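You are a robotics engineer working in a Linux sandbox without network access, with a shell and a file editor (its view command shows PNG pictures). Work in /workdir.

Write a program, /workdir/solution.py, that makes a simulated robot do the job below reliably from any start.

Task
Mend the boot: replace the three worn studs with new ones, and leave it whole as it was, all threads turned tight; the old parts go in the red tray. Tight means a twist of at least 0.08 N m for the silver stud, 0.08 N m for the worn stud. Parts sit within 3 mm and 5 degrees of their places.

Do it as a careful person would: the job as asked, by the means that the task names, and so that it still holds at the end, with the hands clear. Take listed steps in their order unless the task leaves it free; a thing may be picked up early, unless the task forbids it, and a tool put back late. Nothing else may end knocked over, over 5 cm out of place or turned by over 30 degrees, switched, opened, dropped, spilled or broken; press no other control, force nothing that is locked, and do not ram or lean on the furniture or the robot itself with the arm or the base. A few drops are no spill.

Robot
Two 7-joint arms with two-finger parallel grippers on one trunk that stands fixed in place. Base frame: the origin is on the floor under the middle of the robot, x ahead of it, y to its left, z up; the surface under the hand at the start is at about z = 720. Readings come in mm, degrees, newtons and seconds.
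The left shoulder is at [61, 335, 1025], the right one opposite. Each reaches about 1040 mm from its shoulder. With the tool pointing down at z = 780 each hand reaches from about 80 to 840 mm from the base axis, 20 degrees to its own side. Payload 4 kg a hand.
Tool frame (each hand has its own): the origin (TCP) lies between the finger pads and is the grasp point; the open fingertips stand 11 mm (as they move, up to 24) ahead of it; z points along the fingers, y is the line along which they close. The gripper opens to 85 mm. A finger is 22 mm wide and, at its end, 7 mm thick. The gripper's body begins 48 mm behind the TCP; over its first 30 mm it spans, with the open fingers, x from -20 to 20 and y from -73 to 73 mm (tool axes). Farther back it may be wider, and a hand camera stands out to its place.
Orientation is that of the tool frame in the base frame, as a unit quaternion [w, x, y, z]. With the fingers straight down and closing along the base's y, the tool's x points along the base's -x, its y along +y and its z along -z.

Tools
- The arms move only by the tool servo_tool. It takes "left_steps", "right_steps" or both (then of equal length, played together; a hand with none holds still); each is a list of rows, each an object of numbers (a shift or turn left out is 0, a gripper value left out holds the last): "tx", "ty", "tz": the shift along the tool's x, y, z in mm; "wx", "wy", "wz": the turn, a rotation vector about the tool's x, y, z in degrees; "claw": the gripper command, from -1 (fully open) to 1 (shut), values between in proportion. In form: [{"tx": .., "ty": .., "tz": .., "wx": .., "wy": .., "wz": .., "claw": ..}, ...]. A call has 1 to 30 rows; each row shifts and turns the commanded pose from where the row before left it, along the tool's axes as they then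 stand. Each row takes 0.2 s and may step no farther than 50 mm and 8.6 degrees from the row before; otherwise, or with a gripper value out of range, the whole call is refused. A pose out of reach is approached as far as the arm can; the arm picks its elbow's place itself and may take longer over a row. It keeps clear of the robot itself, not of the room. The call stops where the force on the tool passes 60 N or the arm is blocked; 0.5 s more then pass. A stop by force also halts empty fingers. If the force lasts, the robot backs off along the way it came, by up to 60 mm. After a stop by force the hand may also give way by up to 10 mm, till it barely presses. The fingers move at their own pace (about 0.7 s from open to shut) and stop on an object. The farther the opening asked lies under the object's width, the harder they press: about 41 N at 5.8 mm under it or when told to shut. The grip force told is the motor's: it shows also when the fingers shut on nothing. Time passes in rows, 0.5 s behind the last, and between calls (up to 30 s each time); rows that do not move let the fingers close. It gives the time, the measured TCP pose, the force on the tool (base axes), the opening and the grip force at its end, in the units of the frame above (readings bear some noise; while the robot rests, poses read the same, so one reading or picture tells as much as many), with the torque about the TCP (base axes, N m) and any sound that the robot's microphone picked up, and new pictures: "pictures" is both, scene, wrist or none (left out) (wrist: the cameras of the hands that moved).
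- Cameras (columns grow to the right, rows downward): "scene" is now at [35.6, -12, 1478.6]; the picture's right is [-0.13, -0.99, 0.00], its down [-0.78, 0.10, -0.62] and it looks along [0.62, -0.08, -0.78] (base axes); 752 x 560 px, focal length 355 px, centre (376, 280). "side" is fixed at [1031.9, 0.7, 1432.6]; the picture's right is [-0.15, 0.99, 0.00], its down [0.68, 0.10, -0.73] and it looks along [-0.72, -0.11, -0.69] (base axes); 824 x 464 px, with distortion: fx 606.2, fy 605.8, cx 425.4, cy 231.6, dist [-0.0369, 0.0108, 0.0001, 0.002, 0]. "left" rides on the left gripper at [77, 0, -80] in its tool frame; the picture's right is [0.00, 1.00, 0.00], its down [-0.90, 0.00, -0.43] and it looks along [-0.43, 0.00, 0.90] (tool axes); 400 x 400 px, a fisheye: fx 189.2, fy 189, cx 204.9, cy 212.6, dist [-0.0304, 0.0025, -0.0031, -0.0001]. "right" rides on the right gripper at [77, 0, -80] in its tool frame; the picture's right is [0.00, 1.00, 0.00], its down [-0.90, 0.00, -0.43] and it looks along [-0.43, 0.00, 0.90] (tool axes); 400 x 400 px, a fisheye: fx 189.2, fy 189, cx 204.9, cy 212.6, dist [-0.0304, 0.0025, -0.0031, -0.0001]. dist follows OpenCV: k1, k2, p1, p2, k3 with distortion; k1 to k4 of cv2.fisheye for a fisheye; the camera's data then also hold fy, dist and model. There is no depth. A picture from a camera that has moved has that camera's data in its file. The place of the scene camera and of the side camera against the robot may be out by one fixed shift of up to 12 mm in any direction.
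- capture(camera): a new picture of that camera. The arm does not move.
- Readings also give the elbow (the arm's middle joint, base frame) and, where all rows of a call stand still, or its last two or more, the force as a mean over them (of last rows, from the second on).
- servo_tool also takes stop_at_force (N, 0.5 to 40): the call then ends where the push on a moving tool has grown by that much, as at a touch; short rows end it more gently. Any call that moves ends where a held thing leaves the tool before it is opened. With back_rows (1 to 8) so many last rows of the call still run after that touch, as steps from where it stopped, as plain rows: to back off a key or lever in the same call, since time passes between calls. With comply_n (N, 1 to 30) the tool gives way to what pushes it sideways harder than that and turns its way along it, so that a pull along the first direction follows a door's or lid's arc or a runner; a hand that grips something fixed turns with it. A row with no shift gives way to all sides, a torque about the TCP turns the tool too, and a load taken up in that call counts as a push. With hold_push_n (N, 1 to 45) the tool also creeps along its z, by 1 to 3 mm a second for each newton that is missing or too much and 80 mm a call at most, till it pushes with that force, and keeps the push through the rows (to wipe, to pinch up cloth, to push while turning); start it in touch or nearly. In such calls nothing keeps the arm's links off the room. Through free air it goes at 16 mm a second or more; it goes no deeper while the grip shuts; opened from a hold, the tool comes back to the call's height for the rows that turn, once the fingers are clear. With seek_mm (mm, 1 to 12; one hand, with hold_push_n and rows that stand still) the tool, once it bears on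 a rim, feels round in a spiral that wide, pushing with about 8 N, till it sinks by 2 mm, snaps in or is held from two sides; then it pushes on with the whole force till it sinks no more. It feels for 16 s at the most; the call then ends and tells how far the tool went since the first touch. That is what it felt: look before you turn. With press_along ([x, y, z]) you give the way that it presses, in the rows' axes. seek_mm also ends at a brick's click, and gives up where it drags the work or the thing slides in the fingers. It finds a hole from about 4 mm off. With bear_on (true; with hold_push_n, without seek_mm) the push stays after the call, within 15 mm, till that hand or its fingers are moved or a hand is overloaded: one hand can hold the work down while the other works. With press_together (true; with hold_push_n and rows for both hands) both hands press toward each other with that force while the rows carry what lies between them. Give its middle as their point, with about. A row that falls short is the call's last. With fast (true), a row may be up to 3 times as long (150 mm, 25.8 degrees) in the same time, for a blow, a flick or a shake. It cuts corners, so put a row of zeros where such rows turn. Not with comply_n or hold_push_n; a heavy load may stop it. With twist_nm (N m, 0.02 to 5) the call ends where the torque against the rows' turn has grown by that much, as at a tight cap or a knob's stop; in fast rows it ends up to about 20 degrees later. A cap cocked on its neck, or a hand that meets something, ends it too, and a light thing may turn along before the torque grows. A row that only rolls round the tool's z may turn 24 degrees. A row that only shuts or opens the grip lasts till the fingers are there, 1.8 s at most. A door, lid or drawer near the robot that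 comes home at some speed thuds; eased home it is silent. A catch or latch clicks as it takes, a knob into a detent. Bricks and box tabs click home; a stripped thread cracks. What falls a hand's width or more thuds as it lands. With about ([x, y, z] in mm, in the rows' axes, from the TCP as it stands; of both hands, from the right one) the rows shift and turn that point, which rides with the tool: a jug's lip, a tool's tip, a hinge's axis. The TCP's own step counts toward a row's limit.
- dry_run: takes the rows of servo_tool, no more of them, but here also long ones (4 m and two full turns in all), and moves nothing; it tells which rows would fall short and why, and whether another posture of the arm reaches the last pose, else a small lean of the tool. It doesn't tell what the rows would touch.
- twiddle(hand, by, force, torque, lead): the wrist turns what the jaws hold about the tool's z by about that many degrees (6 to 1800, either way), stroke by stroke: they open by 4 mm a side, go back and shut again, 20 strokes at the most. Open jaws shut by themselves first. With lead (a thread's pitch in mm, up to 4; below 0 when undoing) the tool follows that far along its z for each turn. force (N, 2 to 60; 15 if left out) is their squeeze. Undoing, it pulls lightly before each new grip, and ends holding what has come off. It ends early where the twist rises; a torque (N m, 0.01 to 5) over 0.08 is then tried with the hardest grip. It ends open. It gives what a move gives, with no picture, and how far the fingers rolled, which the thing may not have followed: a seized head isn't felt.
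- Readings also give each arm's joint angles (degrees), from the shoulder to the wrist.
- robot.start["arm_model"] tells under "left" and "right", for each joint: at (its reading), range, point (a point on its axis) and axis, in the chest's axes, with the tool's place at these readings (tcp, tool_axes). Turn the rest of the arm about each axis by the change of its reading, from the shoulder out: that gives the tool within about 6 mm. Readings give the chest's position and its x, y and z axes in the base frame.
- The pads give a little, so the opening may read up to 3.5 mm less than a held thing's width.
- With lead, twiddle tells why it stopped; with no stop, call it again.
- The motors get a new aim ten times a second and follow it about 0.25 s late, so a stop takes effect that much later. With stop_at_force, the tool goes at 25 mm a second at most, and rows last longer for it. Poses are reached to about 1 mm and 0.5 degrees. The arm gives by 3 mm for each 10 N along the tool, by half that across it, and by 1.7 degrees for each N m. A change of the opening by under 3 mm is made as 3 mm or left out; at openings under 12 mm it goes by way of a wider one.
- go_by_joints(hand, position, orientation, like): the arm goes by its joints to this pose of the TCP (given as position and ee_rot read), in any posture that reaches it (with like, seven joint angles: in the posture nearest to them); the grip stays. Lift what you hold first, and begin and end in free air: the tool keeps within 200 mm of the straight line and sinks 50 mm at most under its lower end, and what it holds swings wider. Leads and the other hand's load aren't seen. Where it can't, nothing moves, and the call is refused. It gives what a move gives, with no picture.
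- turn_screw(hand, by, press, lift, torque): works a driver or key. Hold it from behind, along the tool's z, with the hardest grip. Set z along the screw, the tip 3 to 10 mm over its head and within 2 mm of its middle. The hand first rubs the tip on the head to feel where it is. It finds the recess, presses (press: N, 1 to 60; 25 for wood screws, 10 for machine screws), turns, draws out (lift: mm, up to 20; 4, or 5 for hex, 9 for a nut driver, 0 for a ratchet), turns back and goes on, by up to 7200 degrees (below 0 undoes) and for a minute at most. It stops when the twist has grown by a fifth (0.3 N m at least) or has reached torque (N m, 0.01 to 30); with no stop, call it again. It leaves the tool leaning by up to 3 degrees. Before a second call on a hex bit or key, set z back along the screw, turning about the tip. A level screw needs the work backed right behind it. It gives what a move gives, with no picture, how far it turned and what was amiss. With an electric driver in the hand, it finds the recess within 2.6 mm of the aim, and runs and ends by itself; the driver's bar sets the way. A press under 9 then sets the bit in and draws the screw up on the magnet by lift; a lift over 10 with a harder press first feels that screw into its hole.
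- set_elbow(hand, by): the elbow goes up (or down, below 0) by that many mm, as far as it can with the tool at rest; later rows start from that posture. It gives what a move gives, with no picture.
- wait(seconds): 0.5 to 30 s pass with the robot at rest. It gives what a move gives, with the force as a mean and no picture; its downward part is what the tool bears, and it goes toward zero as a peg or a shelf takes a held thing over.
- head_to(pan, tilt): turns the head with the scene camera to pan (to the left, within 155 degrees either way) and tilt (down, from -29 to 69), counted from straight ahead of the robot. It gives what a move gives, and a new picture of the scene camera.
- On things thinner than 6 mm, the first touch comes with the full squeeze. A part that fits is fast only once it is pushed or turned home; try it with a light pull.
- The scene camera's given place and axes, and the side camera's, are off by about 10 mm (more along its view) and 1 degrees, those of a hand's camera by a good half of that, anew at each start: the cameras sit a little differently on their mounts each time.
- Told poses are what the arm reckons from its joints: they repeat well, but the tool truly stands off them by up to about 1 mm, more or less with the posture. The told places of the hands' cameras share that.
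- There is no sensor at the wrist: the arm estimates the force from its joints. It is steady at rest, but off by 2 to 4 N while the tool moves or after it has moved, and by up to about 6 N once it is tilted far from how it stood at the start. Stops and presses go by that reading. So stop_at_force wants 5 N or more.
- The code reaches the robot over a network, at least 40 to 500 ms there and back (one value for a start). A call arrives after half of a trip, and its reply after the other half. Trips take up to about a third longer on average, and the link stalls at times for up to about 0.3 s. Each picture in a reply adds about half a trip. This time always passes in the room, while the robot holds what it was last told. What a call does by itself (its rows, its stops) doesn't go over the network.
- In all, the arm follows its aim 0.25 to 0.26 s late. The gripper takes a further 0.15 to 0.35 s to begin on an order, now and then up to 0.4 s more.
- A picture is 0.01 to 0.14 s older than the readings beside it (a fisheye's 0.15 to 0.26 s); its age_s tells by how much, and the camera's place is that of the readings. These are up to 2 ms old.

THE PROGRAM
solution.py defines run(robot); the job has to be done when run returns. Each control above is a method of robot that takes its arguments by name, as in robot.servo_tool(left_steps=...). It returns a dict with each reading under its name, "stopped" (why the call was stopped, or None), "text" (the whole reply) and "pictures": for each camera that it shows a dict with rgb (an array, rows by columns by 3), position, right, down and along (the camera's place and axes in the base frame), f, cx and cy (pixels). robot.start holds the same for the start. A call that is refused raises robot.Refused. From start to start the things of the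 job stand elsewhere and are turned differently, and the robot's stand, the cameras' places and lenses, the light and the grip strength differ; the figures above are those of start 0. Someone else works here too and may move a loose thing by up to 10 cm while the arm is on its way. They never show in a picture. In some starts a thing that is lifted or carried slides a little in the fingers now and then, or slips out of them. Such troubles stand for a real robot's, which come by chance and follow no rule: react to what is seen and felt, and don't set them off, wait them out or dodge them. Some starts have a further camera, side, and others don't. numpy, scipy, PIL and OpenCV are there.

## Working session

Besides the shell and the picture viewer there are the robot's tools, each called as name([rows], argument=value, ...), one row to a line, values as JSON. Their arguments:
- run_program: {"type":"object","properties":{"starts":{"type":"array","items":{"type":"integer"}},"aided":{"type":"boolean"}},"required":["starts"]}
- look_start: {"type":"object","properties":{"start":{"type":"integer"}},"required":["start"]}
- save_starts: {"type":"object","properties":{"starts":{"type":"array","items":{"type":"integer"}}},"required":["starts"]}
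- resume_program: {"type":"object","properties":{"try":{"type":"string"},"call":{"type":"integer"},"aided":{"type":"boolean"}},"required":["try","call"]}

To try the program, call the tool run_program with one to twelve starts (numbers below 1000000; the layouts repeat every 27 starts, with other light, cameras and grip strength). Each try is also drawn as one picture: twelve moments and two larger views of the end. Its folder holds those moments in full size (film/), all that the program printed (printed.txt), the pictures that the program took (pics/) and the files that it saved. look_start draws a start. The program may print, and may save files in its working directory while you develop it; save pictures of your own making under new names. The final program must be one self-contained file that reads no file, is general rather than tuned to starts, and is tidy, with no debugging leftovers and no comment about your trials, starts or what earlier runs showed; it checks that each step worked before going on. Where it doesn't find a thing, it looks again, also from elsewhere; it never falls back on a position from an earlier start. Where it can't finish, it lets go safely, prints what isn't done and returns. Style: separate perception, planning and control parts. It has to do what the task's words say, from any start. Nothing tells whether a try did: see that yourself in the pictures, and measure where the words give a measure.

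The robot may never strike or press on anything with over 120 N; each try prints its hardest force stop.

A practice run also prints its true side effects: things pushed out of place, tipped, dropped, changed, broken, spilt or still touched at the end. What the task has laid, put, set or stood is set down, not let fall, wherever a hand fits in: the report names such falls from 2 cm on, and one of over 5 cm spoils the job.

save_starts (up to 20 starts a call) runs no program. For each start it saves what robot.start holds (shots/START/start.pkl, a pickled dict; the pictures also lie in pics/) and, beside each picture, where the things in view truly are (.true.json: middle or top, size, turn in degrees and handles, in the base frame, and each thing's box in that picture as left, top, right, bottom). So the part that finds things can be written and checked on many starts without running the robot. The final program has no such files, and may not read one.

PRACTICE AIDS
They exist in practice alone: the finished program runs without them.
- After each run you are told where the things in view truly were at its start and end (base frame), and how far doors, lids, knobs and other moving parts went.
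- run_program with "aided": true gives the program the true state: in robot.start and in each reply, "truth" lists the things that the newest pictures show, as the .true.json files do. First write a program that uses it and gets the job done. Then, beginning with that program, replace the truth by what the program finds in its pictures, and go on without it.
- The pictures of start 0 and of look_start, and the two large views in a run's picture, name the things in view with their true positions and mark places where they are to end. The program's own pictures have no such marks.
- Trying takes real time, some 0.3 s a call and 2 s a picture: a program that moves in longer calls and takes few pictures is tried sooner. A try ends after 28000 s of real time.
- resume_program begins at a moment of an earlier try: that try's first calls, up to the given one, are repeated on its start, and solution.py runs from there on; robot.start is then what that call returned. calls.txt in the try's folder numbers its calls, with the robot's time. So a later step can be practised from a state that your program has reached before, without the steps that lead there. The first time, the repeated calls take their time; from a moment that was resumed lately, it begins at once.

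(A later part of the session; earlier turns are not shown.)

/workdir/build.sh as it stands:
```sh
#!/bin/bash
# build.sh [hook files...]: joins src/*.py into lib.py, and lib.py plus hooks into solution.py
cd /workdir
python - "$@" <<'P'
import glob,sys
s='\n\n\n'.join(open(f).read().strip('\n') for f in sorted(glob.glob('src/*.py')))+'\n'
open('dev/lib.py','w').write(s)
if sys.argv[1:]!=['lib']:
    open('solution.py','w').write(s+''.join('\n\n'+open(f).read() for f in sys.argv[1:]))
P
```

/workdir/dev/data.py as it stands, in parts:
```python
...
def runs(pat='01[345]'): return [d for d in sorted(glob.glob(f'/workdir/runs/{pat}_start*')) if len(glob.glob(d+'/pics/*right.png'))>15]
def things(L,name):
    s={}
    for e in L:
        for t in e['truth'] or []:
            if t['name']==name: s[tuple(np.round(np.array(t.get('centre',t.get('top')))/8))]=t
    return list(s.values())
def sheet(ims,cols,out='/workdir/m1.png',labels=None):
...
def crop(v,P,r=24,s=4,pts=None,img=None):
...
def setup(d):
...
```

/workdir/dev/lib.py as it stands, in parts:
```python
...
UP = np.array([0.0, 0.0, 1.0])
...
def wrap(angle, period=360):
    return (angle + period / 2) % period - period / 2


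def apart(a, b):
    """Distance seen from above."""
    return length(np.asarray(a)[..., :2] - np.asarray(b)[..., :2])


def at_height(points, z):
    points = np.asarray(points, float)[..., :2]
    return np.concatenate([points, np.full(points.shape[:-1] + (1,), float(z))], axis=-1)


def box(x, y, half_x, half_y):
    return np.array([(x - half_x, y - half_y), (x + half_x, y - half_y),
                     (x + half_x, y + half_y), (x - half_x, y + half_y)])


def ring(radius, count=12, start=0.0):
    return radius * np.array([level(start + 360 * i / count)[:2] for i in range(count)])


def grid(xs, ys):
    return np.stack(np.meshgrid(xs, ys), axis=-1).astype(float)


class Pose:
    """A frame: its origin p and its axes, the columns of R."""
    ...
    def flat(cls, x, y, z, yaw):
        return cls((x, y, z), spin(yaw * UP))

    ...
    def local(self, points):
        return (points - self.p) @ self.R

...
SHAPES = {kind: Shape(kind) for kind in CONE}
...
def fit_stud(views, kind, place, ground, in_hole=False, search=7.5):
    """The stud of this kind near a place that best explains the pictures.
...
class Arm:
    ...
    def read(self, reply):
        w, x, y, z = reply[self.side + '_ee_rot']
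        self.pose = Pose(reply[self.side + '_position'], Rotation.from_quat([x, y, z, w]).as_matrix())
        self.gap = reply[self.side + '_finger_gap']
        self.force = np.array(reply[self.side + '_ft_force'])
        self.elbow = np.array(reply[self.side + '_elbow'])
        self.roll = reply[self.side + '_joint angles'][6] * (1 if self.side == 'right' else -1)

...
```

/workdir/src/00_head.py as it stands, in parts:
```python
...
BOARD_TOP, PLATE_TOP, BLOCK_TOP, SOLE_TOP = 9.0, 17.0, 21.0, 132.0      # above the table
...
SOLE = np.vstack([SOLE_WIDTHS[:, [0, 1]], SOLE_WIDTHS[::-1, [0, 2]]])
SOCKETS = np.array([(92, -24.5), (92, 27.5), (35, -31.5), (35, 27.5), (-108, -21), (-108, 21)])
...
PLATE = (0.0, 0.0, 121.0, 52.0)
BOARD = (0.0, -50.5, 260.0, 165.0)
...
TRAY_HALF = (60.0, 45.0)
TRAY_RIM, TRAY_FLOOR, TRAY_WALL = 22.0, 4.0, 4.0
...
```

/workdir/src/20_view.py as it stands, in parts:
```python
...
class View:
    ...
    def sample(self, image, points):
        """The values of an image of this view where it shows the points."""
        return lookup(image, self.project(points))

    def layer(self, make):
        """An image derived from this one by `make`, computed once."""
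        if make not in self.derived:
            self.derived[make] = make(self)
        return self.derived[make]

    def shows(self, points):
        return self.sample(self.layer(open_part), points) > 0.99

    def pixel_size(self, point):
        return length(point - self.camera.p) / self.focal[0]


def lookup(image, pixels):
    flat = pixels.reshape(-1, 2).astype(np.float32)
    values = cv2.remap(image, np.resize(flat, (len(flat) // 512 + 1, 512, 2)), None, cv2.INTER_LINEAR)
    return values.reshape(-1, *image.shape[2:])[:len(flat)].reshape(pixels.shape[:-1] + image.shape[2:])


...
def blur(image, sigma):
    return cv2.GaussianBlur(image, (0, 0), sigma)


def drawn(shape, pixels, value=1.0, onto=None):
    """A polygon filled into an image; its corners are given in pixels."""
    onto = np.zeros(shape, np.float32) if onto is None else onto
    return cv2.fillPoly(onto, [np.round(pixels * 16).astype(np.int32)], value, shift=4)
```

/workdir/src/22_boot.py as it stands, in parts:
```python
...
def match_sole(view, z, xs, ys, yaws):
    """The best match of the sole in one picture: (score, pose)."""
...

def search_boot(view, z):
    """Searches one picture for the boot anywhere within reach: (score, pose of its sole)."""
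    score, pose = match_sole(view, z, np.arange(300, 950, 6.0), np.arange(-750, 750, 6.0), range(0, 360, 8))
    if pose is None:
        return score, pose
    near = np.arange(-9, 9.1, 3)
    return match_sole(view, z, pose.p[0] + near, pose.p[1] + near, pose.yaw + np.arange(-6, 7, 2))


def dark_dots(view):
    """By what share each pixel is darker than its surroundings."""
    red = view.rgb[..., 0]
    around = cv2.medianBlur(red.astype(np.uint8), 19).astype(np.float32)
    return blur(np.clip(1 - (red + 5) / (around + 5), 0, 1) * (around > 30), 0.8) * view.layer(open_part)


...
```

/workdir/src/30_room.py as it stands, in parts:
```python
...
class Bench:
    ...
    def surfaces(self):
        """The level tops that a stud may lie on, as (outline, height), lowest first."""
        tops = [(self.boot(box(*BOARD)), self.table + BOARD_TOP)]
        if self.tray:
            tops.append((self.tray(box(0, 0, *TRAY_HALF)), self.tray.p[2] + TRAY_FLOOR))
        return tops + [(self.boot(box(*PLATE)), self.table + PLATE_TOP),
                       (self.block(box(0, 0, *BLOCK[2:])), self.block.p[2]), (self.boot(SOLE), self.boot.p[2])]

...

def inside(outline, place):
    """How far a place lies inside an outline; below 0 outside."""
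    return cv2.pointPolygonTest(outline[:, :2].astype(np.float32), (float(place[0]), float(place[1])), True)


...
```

View /workdir/m1.png

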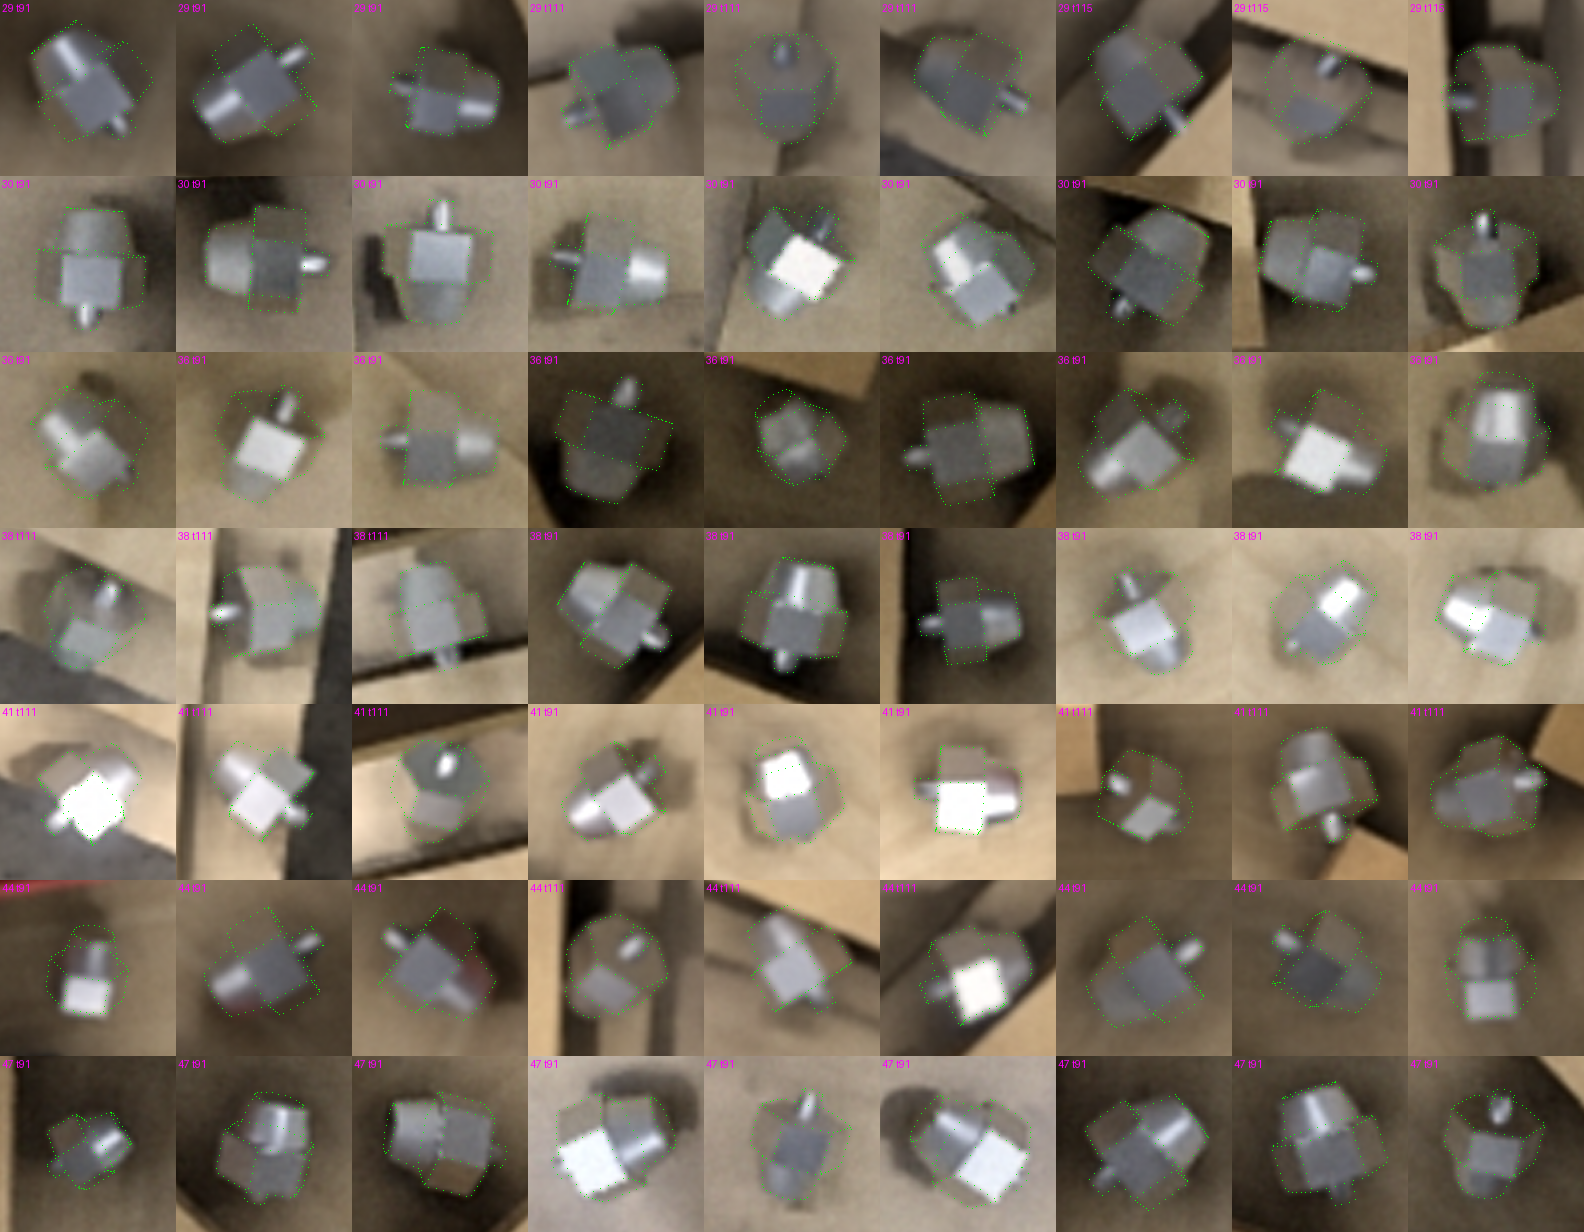

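```bash
cd /workdir && cat > src/26_search.py <<'E'
# ======================================================================================================
# Perception: searching the bench
# ======================================================================================================

def redness(view):
    image = blur(np.log(view.rgb[..., 0] + 6) - np.log(view.rgb[..., 1] + 6), 0.6)
    return image - np.median(image[view.layer(open_part) > 0])


def small_spots(image):
    disc = cv2.getStructuringElement(cv2.MORPH_ELLIPSE, (17, 17))
    return blur(cv2.morphologyEx(blur(image, 1.0), cv2.MORPH_TOPHAT, disc), 1.5)


def grey_spots(view):
    return small_spots(view.layer(blueness))


def dark_spots(view):
    return small_spots(view.layer(darkness))


def past_boot(view, boot, points):
    """Which points the view shows without the boot in between."""
    sole = drawn((200, 400), SOLE * (1.04, 1.15) + (200, 100))
    free = view.shows(points)
    for z in boot.p[2] - np.array([0, 40, 80]):
        share = np.maximum((z - points[..., 2:]) / (view.camera.p[2] - points[..., 2:]), 0)
        crossing = boot.local(points + share * (view.camera.p - points))[..., :2] + (200, 100)
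        free &= (lookup(sole, crossing) < 0.5) | (share[..., 0] == 0)
    return free


def bench_grid(boot, cell, border=150):
    """Places on and round the board, in the boot's frame."""
    x, y, half_x, half_y = BOARD
    return boot(grid(np.arange(x - half_x - border, x + half_x + border, cell),
                     np.arange(y - half_y - border, y + half_y + border, cell)))


def spot_studs(views, bench, kind):
    """Places where a loose stud of this kind may lie, the likeliest first: (strength, place)."""
    cell = 3.0
    places = bench_grid(bench.boot, cell)
    heights = np.full(places.shape[:2], bench.table, np.float32)
    for outline, top in bench.surfaces():
        drawn(None, (bench.boot.local(outline) - bench.boot.local(places[0, 0]))[:, :2] / cell, top, heights)
    places[..., 2] = heights + 11
    total = weight = 0
    for view in views:
        weights = past_boot(view, bench.boot, places) * (1.6 / view.pixel_size(places)).clip(max=1.2) ** 4
        total += weights * view.sample(view.layer(grey_spots if kind == 'new' else dark_spots), places)
        weight += weights
    strength = total / (weight + 0.25)
    peaks = (strength == ndimage.maximum_filter(strength, 9)) & (strength > 0.04)
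    spots = [(value, place - 2.5 * UP) for value, place in zip(strength[peaks], places[peaks])
             if apart(bench.boot(SOCKETS), place).min() > 15]
    return sorted(spots, key=lambda spot: -spot[0])


def find_tray(views, bench):
    """The pose of the red tray's underside, or None if the pictures do not show all of it."""
    cell = 1.5
    places = at_height(bench_grid(bench.boot, cell), bench.table + BOARD_TOP + TRAY_RIM)
    red = seen = 0
    for view in views:
        weights = past_boot(view, bench.boot, places) / view.pixel_size(places) ** 4
        red += weights * (view.sample(view.layer(redness), places) > 0.35)
        seen += weights
    labels, count = ndimage.label(ndimage.binary_opening(ndimage.binary_fill_holes(red > 0.7 * seen), iterations=2))
    for label in range(1, count + 1):
        middle, size, yaw = cv2.minAreaRect(places[labels == label][:, :2].astype(np.float32))
        if np.abs(np.sort(size)[::-1] - 2 * np.array(TRAY_HALF)).max() < 9:
            return Pose.flat(*middle, bench.height_under_tray(middle), yaw + 90 * (size[1] > size[0]))
    return None


def brownness(views, boot):
    """For each socket, how much browner than the sole the stud in it looks."""
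    total = weight = 0
    for view in views:
        studs = boot(SOCKETS)[:, None] + at_height(ring(3.5, 8), 11)
        sole = boot(grid(np.arange(50, 80, 5), np.arange(-12, 13, 6)).reshape(-1, 2))
        sole = np.vstack([sole, boot(grid(np.arange(-130, -85, 5), [-4, 0]).reshape(-1, 2))])
        if view.shows(sole).any():
            white = np.median(view.sample(view.layer(blueness), sole[view.shows(sole)]))
            weights = view.shows(studs).all(1) / view.pixel_size(studs[:, 0]) ** 2
            total += weights * (white - view.sample(view.layer(blueness), studs).mean(1))
            weight += weights
    return total / (weight + 1e-6)
E
python - <<'E'
s=open('/workdir/src/30_room.py').read()
s=s.replace('''def inside(outline''','''    def height_under_tray(self, middle):
        return self.table + BOARD_TOP * (inside(self.boot(box(*BOARD)), middle) > 0)


def inside(outline''').replace(">= 0])\n\n\n    def height_under",">= 0])\n\n    def height_under")
open('/workdir/src/30_room.py','w').write(s)
s=open('/workdir/src/22_boot.py').read()
a=s.index('def search_boot'); b=s.index('def dark_dots')
s=s[:a]+'''def search_boot(view, z):
    """Searches one picture for the boot anywhere within reach: (score, pose of its sole)."""
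    score, pose = match_sole(view, z, np.arange(300, 950, 6.0), np.arange(-750, 750, 6.0), range(0, 360, 8))
    for cell, turn in ((3.0, 2.0), (1.0, 0.5)):
        if pose is not None:
            steps = np.arange(-3, 4)
            score, pose = match_sole(view, z, pose.p[0] + cell * steps, pose.p[1] + cell * steps, pose.yaw + turn * steps)
    return score, pose


'''+s[b:]
open('/workdir/src/22_boot.py','w').write(s)
E
./build.sh lib; cat > dev/t_search.py <<'E'
from data import *
import time
ims=[];lab=[]
for d in runs():
    L,B,m=setup(d)
    V=[e['view'] for e in L if e['tag'] in('survey','over')]
    t0=time.time()
    sc,boot=search_boot(V[0],852)
    tr=find_tray(V,B); T=things(L,'red tray')[0]
    print('==',d[-2:],'boot',round(sc,2),B.boot.local(boot.p).round(1),round(wrap(boot.yaw-B.boot.yaw),1),'tray',tr and ((tr.p-T['centre'])[:2].round(1),round(wrap(tr.yaw-T['yaw'],180),1)),'brown',brownness(V,boot).round(2))
    B.tray=tr
    S=np.array([t['centre'] for t in things(L,'silver stud') if t['centre'][2]<800])
    sp=spot_studs(V,B,'new')
    print('   ',[(round(float(s),2),int(apart(S,p).min())) if apart(S,p).min()<12 else (round(float(s),2),tuple(B.boot.local(p).round().astype(int).tolist())) for s,p in sp[:8]],len(sp),round(time.time()-t0,1))
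    W=[e['view'] for e in L if e['tag']=='worn']
    c=min(B.boot(SOCKETS),key=lambda c:sum(apart(v.tool.p,c) for v in W))
    for VV in (W,W[:1],W[1:2],W[2:]):
        s=fit_stud(VV,'worn',c+(2,-2,4),lambda p:852,True)
        print('    worn',(s.pose.p-c).round(1),round(wrap(s.pose.yaw-B.boot.yaw,60),1),round(s.score,2),end='')
    print()
    for v in W: ims.append(crop(v,c+5*UP,22,4,s.pose(SHAPES['worn'].outline(s.pose.local(v.camera.p))[0]))); lab.append(d[-2:])
sheet(ims,9,labels=lab)
E
cd dev; python t_search.py
```

```text
== 18 boot 0.7 [0.2 1.4 0. ] -0.5 tray (array([-1.2,  0.4]), -0.9) brown [ 0.41  0.03 -0.    0.37  0.28  0.02]
    [(0.4, 3), (0.4, 4), (0.28, 1), (0.18, (-83, -194, -110)), (0.18, (-146, -186, -110)), (0.18, (-68, -96, -110)), (0.17, (112, 49, -106)), (0.16, (112, -50, -106))] 33 1.5
    worn [0.2 0.  0. ] 0.3 1.65    worn [0.9 0.  0. ] -10.4 1.93    worn [ 0.5 -0.   0. ] 0.6 1.49    worn [-0.  0.  0.] 1.1 1.57
== t4 boot 0.85 [0.4 1.  0. ] -0.5 tray (array([ 0.4, -1.8]), -0.9) brown [ 0.28 -0.   -0.02  0.25  0.25  0.01]
    [(0.27, 1), (0.24, 0), (0.23, 0), (0.22, (-53, -209, -110)), (0.18, (-14, -98, -110)), (0.17, (112, -47, -106)), (0.15, (13, 34, 8)), (0.14, (-107, -47, -106))] 34 1.3
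    worn [-0.4  0.1  0. ] -0.5 1.81    worn [-0.5  0.4  0. ] 0.5 1.64    worn [-0.6 -0.1  0. ] 0.5 2.07    worn [-0.4  0.1  0. ] -0.4 1.76
== 10 boot 0.82 [0.5 0.9 0. ] -0.5 tray (array([-2.6, -0.3]), 0.0) brown [0.29 0.01 0.02 0.31 0.27 0.04]
    [(0.38, 1), (0.26, 3), (0.25, 3), (0.16, (-125, -186, -110)), (0.15, (109, -50, -106)), (0.14, (151, -192, -102)), (0.14, (-113, 46, -106)), (0.14, (-119, -117, -110))] 37 1.2
    worn [-0.2 -0.3  0. ] -0.1 1.72    worn [-0.2 -0.2  0. ] 0.9 1.4    worn [-0.2 -0.5  0. ] 0.3 2.19    worn [-0.2 -0.2  0. ] -0.4 1.59
== 29 boot 0.83 [0.7 0.6 0. ] -0.5 tray (array([-0.1, -0.5]), -0.4) brown [ 0.22 -0.02 -0.02  0.24  0.22  0.01]
    [(0.29, 2), (0.19, (-77, -210, -110)), (0.18, 1), (0.18, 2), (0.16, (-8, -45, -106)), (0.16, (109, -51, -106)), (0.15, (-38, -42, -106)), (0.15, (-92, -42, -106))] 29 1.1
    worn [-0.5 -0.3  0. ] -0.5 1.97    worn [-0.4 -0.4  0. ] 0.2 1.83    worn [-0.5  0.1  0. ] 0.0 2.19    worn [-0.6 -0.5  0. ] -0.5 1.91
== 30 boot 0.72 [0.3 1.6 0. ] -0.5 tray (array([0.1, 1.3]), -0.3) brown [ 0.34 -0.03 -0.01  0.26  0.19 -0.01]
    [(0.31, 2), (0.24, (-23, -86, -110)), (0.22, 1), (0.19, 2), (0.19, (-23, -203, -110)), (0.17, (-95, 36, -106)), (0.17, (118, -51, -106)), (0.16, (-107, -48, -106))] 31 1.1
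    worn [ 0.6 -0.1  0. ] 2.0 1.7    worn [0.8 0.5 0. ] 1.9 1.56    worn [ 0.5 -0.2  0. ] 1.1 1.79    worn [ 0.6 -0.1  0. ] 1.0 1.81
== 36 boot 0.72 [0.2 1.3 0. ] -0.5 tray (array([0.4, 0.4]), 0.0) brown [ 0.37  0.02 -0.01  0.36  0.27  0.01]
    [(0.37, 1), (0.31, 3), (0.24, 1), (0.18, (-212, -186, -110)), (0.16, (-122, -116, -110)), (0.16, (112, 48, -106)), (0.14, (-110, 45, -106)), (0.14, (118, -50, -106))] 35 1.3
    worn [0.5 0.4 0. ] 1.3 1.67    worn [0.8 0.4 0. ] 2.7 1.55    worn [0.3 0.2 0. ] -0.3 1.8    worn [0.6 0.8 0. ] 0.9 1.75
== 38 boot 0.85 [0.1 0.8 0. ] -0.5 tray (array([-0.4, -1.3]), -0.0) brown [ 0.19 -0.02 -0.02  0.21  0.17 -0.  ]
    [(0.3, 1), (0.21, 0), (0.16, (-122, -116, -110)), (0.15, (-101, -44, -106)), (0.14, (-65, -41, -106)), (0.14, (112, -47, -106)), (0.14, (-20, -44, -106)), (0.13, (4, -41, -106))] 24 1.1
    worn [-0.8  0.   0. ] 0.0 1.74    worn [-0.8  0.1  0. ] 1.0 1.51    worn [-0.6  0.1  0. ] -0.6 1.88    worn [-1.1  0.1  0. ] -0.5 1.87
== 41 boot 0.77 [0.6 1.  0. ] -0.4 tray (array([-0.6, -1. ]), -0.1) brown [0.24 0.01 0.01 0.26 0.21 0.03]
    [(0.33, 2), (0.25, 1), (0.15, (109, -47, -106)), (0.15, (-119, -117, -110)), (0.15, (-101, -44, -106)), (0.13, (-113, 46, -106)), (0.12, (115, 48, -106)), (0.12, (88, -45, 8))] 46 1.2
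    worn [-1.  0.  0.] 1.4 1.67    worn [-0.7  0.   0. ] 0.7 1.55    worn [-1.   0.4  0. ] 0.3 1.76    worn [-1.3 -0.2  0. ] 0.2 1.76
== 44 boot 0.85 [0.5 0.5 0. ] -0.5 tray (array([ 0.6, -2.3]), 0.0) brown [ 0.24 -0.02 -0.02  0.26  0.22  0.  ]
    [(0.27, 2), (0.27, 2), (0.25, 1), (0.14, (112, -48, -106)), (0.13, (-128, -185, -110)), (0.13, (-44, -182, -110)), (0.13, (-113, 46, -106)), (0.13, (4, -42, -106))] 28 1.1
    worn [-0.4 -0.3  0. ] -1.6 1.93    worn [-0.6 -0.5  0. ] 0.2 1.79    worn [-0.1 -0.4  0. ] -0.6 2.12    worn [-0.4 -0.   0. ] -1.1 1.92
== 47 boot 0.83 [0.5 0.8 0. ] -0.5 tray (array([ 1.4, -1.8]), 0.3) brown [ 0.2  -0.01 -0.03  0.23  0.18  0.02]
    [(0.37, 3), (0.32, 1), (0.2, (-5, -216, -110)), (0.17, 0), (0.15, (112, -50, -106)), (0.15, (-14, -44, -106)), (0.15, (-59, -41, -106)), (0.14, (-74, -41, -106))] 33 1.2
    worn [-0.4  0.1  0. ] -0.4 1.95    worn [-0.2  0.1  0. ] 1.6 1.82    worn [-0.4 -0.2  0. ] -0.2 2.16    worn [-0.6  0.2  0. ] -0.3 1.9
```

View /workdir/m1.png

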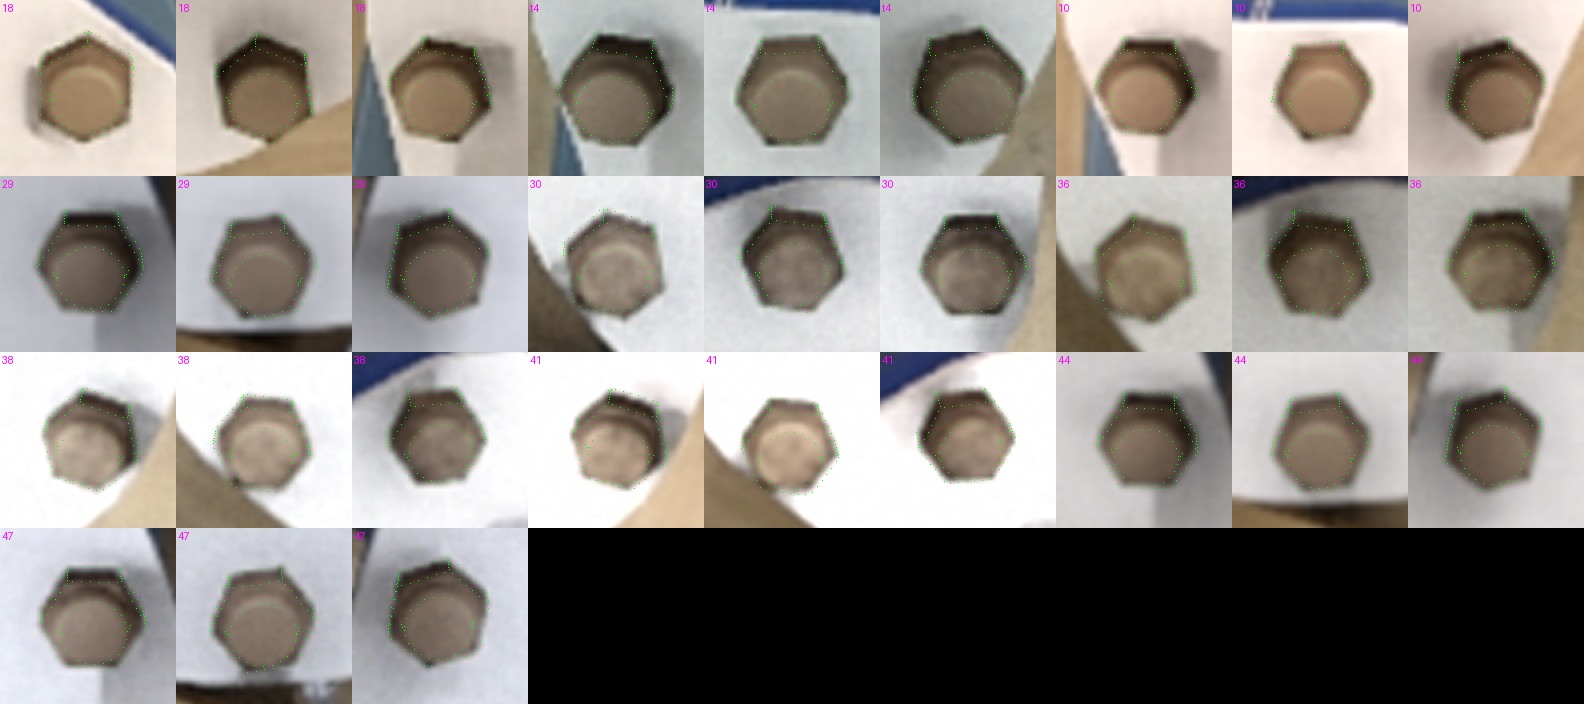

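```bash
cd /workdir/dev; python - <<'E'
from data import *
ims=[]
for d in ['/workdir/runs/014_start38','/workdir/runs/014_start30']:
    L,B,m=setup(d)
    V=[e['view'] for e in L if e['tag'] in('survey','over')]
    P=at_height(bench_grid(B.boot,2.2),740)
    for v in V[:7]+[V[0]]:
        k=past_boot(v,B.boot,P)
        im=v.sample(v.rgb,P)*(0.3+0.7*k[...,None]); g=v.sample(v.layer(grey_spots),P)*k
        im[(g>0.12)&(cv2.erode((g>0.12).astype('u1'),np.ones((3,3)))==0)]=(0,255,0)
        ims.append(im)
sheet(ims,4)
E
```

```text
(no output)
```

View /workdir/m1.png

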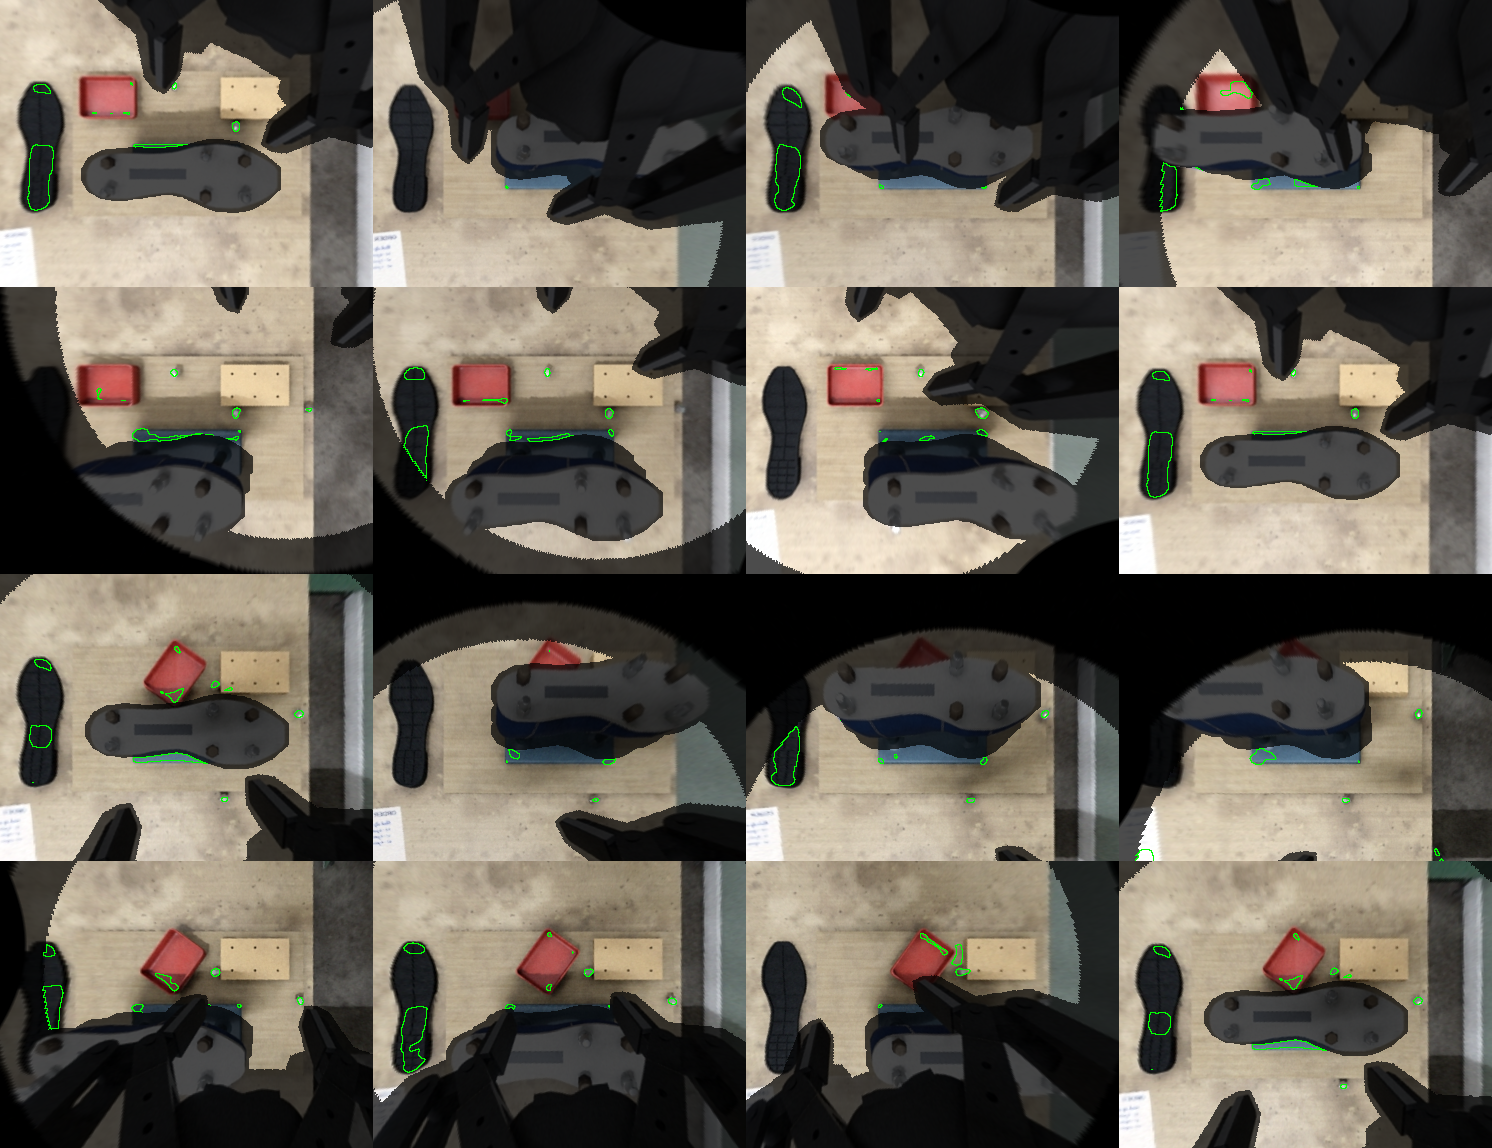

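```bash
cd /workdir/dev; python - <<'E'
from data import *
import time
def best_views(V,B,p,n=3):
    ok=[v for v in V if past_boot(v,B.boot,p+at_height(ring(12,6),0)).all()]
    return sorted(ok,key=lambda v:v.pixel_size(p))[:n]
for d in runs():
    L,B,m=setup(d)
    V=[e['view'] for e in L if e['tag'] in('survey','over')]
    B.tray=find_tray(V,B)
    S=np.array([t['centre'] for t in things(L,'silver stud') if t['centre'][2]<800])
    sp=[(s,p) for s,p in spot_studs(V,B,'new') if inside(B.tray(box(0,0,*TRAY_HALF)),p)<-3 and inside(B.boot(box(*PLATE)),p)<-3]
    out=[]
    for i,(s,p) in enumerate(sp[:9]):
        W=best_views(V,B,p)
        if not W: continue
        f=fit_stud(W,'new',p,B.height_at,search=4.5)
        out.append(f"{'T' if apart(S,p).min()<10 else tuple(B.boot.local(p).round().astype(int).tolist()[:2])}:{s:.2f}/{f.score:.2f}/{len(W)}")
    print(d[-2:],len(sp),' '.join(out))
E
```

```text
18 17 T:0.40/1.34/2 T:0.40/1.29/3 T:0.28/1.16/3 (-323, -17):0.14/-0.01/3 (-326, -176):0.13/1.07/3 (97, -110):0.12/-0.18/3 (292, 244):0.11/0.58/2 (-323, 88):0.11/1.32/3 (-362, 148):0.09/1.45/3
t4 20 T:0.27/1.45/2 T:0.24/1.06/3 T:0.23/1.15/3 (-335, -11):0.14/-0.04/3 (-317, -15):0.13/-0.02/3 (-320, -174):0.11/0.59/3 (-341, 90):0.09/0.39/3 (-329, 61):0.08/-0.01/3 (-323, 37):0.08/0.06/3
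10 21 T:0.38/1.28/3 T:0.26/1.07/3 T:0.25/1.11/2 (151, -192):0.14/-0.18/1 (-323, 0):0.14/0.00/3 (-320, -176):0.13/1.29/3 (199, -191):0.13/-0.22/1 (-317, -24):0.12/-0.01/3 (100, -192):0.12/-0.26/3
29 13 T:0.29/1.19/3 T:0.18/1.09/2 T:0.18/0.94/1 (-323, -15):0.11/-0.09/3 (-323, -176):0.09/0.98/3 (-29, -129):0.09/1.30/3 (-344, 90):0.06/0.73/3 (-386, 181):0.05/-0.00/3 (199, -192):0.05/-0.27/2
30 17 T:0.31/1.21/3 T:0.22/1.10/3 T:0.19/0.97/3 (-320, -12):0.11/-0.00/3 (-323, -176):0.10/1.04/3 (292, 246):0.10/0.82/2 (-329, 87):0.09/0.51/3 (58, -167):0.08/0.19/3 (-350, 87):0.08/0.34/3
36 19 T:0.37/1.43/2 T:0.31/1.16/3 T:0.24/1.05/3 (-341, 84):0.12/0.16/3 (-320, -14):0.11/-0.07/3 (-317, 0):0.11/0.00/3 (-326, -176):0.11/0.99/3 (292, 244):0.10/1.11/2 (-341, -17):0.09/0.02/3
38 8 T:0.30/1.37/3 T:0.21/1.07/3 (-329, -8):0.11/-0.12/3 T:0.11/1.06/2 (-323, -179):0.08/1.14/3 (-329, 88):0.08/0.38/3 (-350, 69):0.06/-0.03/3 (-389, 180):0.04/-0.11/3
41 29 T:0.33/1.21/3 T:0.25/1.20/3 T:0.11/1.44/2 (-320, -9):0.11/-0.09/3 (151, -188):0.10/-0.08/2 (100, -188):0.10/-0.22/3 (-323, -177):0.09/0.70/3 (199, -189):0.09/-0.14/1 (-329, 88):0.08/0.27/3
44 11 T:0.27/1.12/2 T:0.27/1.16/3 T:0.25/1.17/3 (-320, 3):0.11/-0.02/3 (-317, 22):0.11/-0.05/3 (-323, -174):0.10/0.74/3 (-320, 79):0.08/0.19/3 (-323, 55):0.08/-0.08/3 (-344, 84):0.08/0.16/3
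47 15 T:0.37/1.38/3 T:0.32/1.34/3 T:0.17/0.95/3 (-332, -11):0.11/-0.06/3 (-323, -176):0.10/0.75/3 (-326, 28):0.08/-0.02/3 (16, -128):0.07/1.01/3 (-344, 78):0.07/0.08/3 (148, -114):0.06/-0.19/3
```

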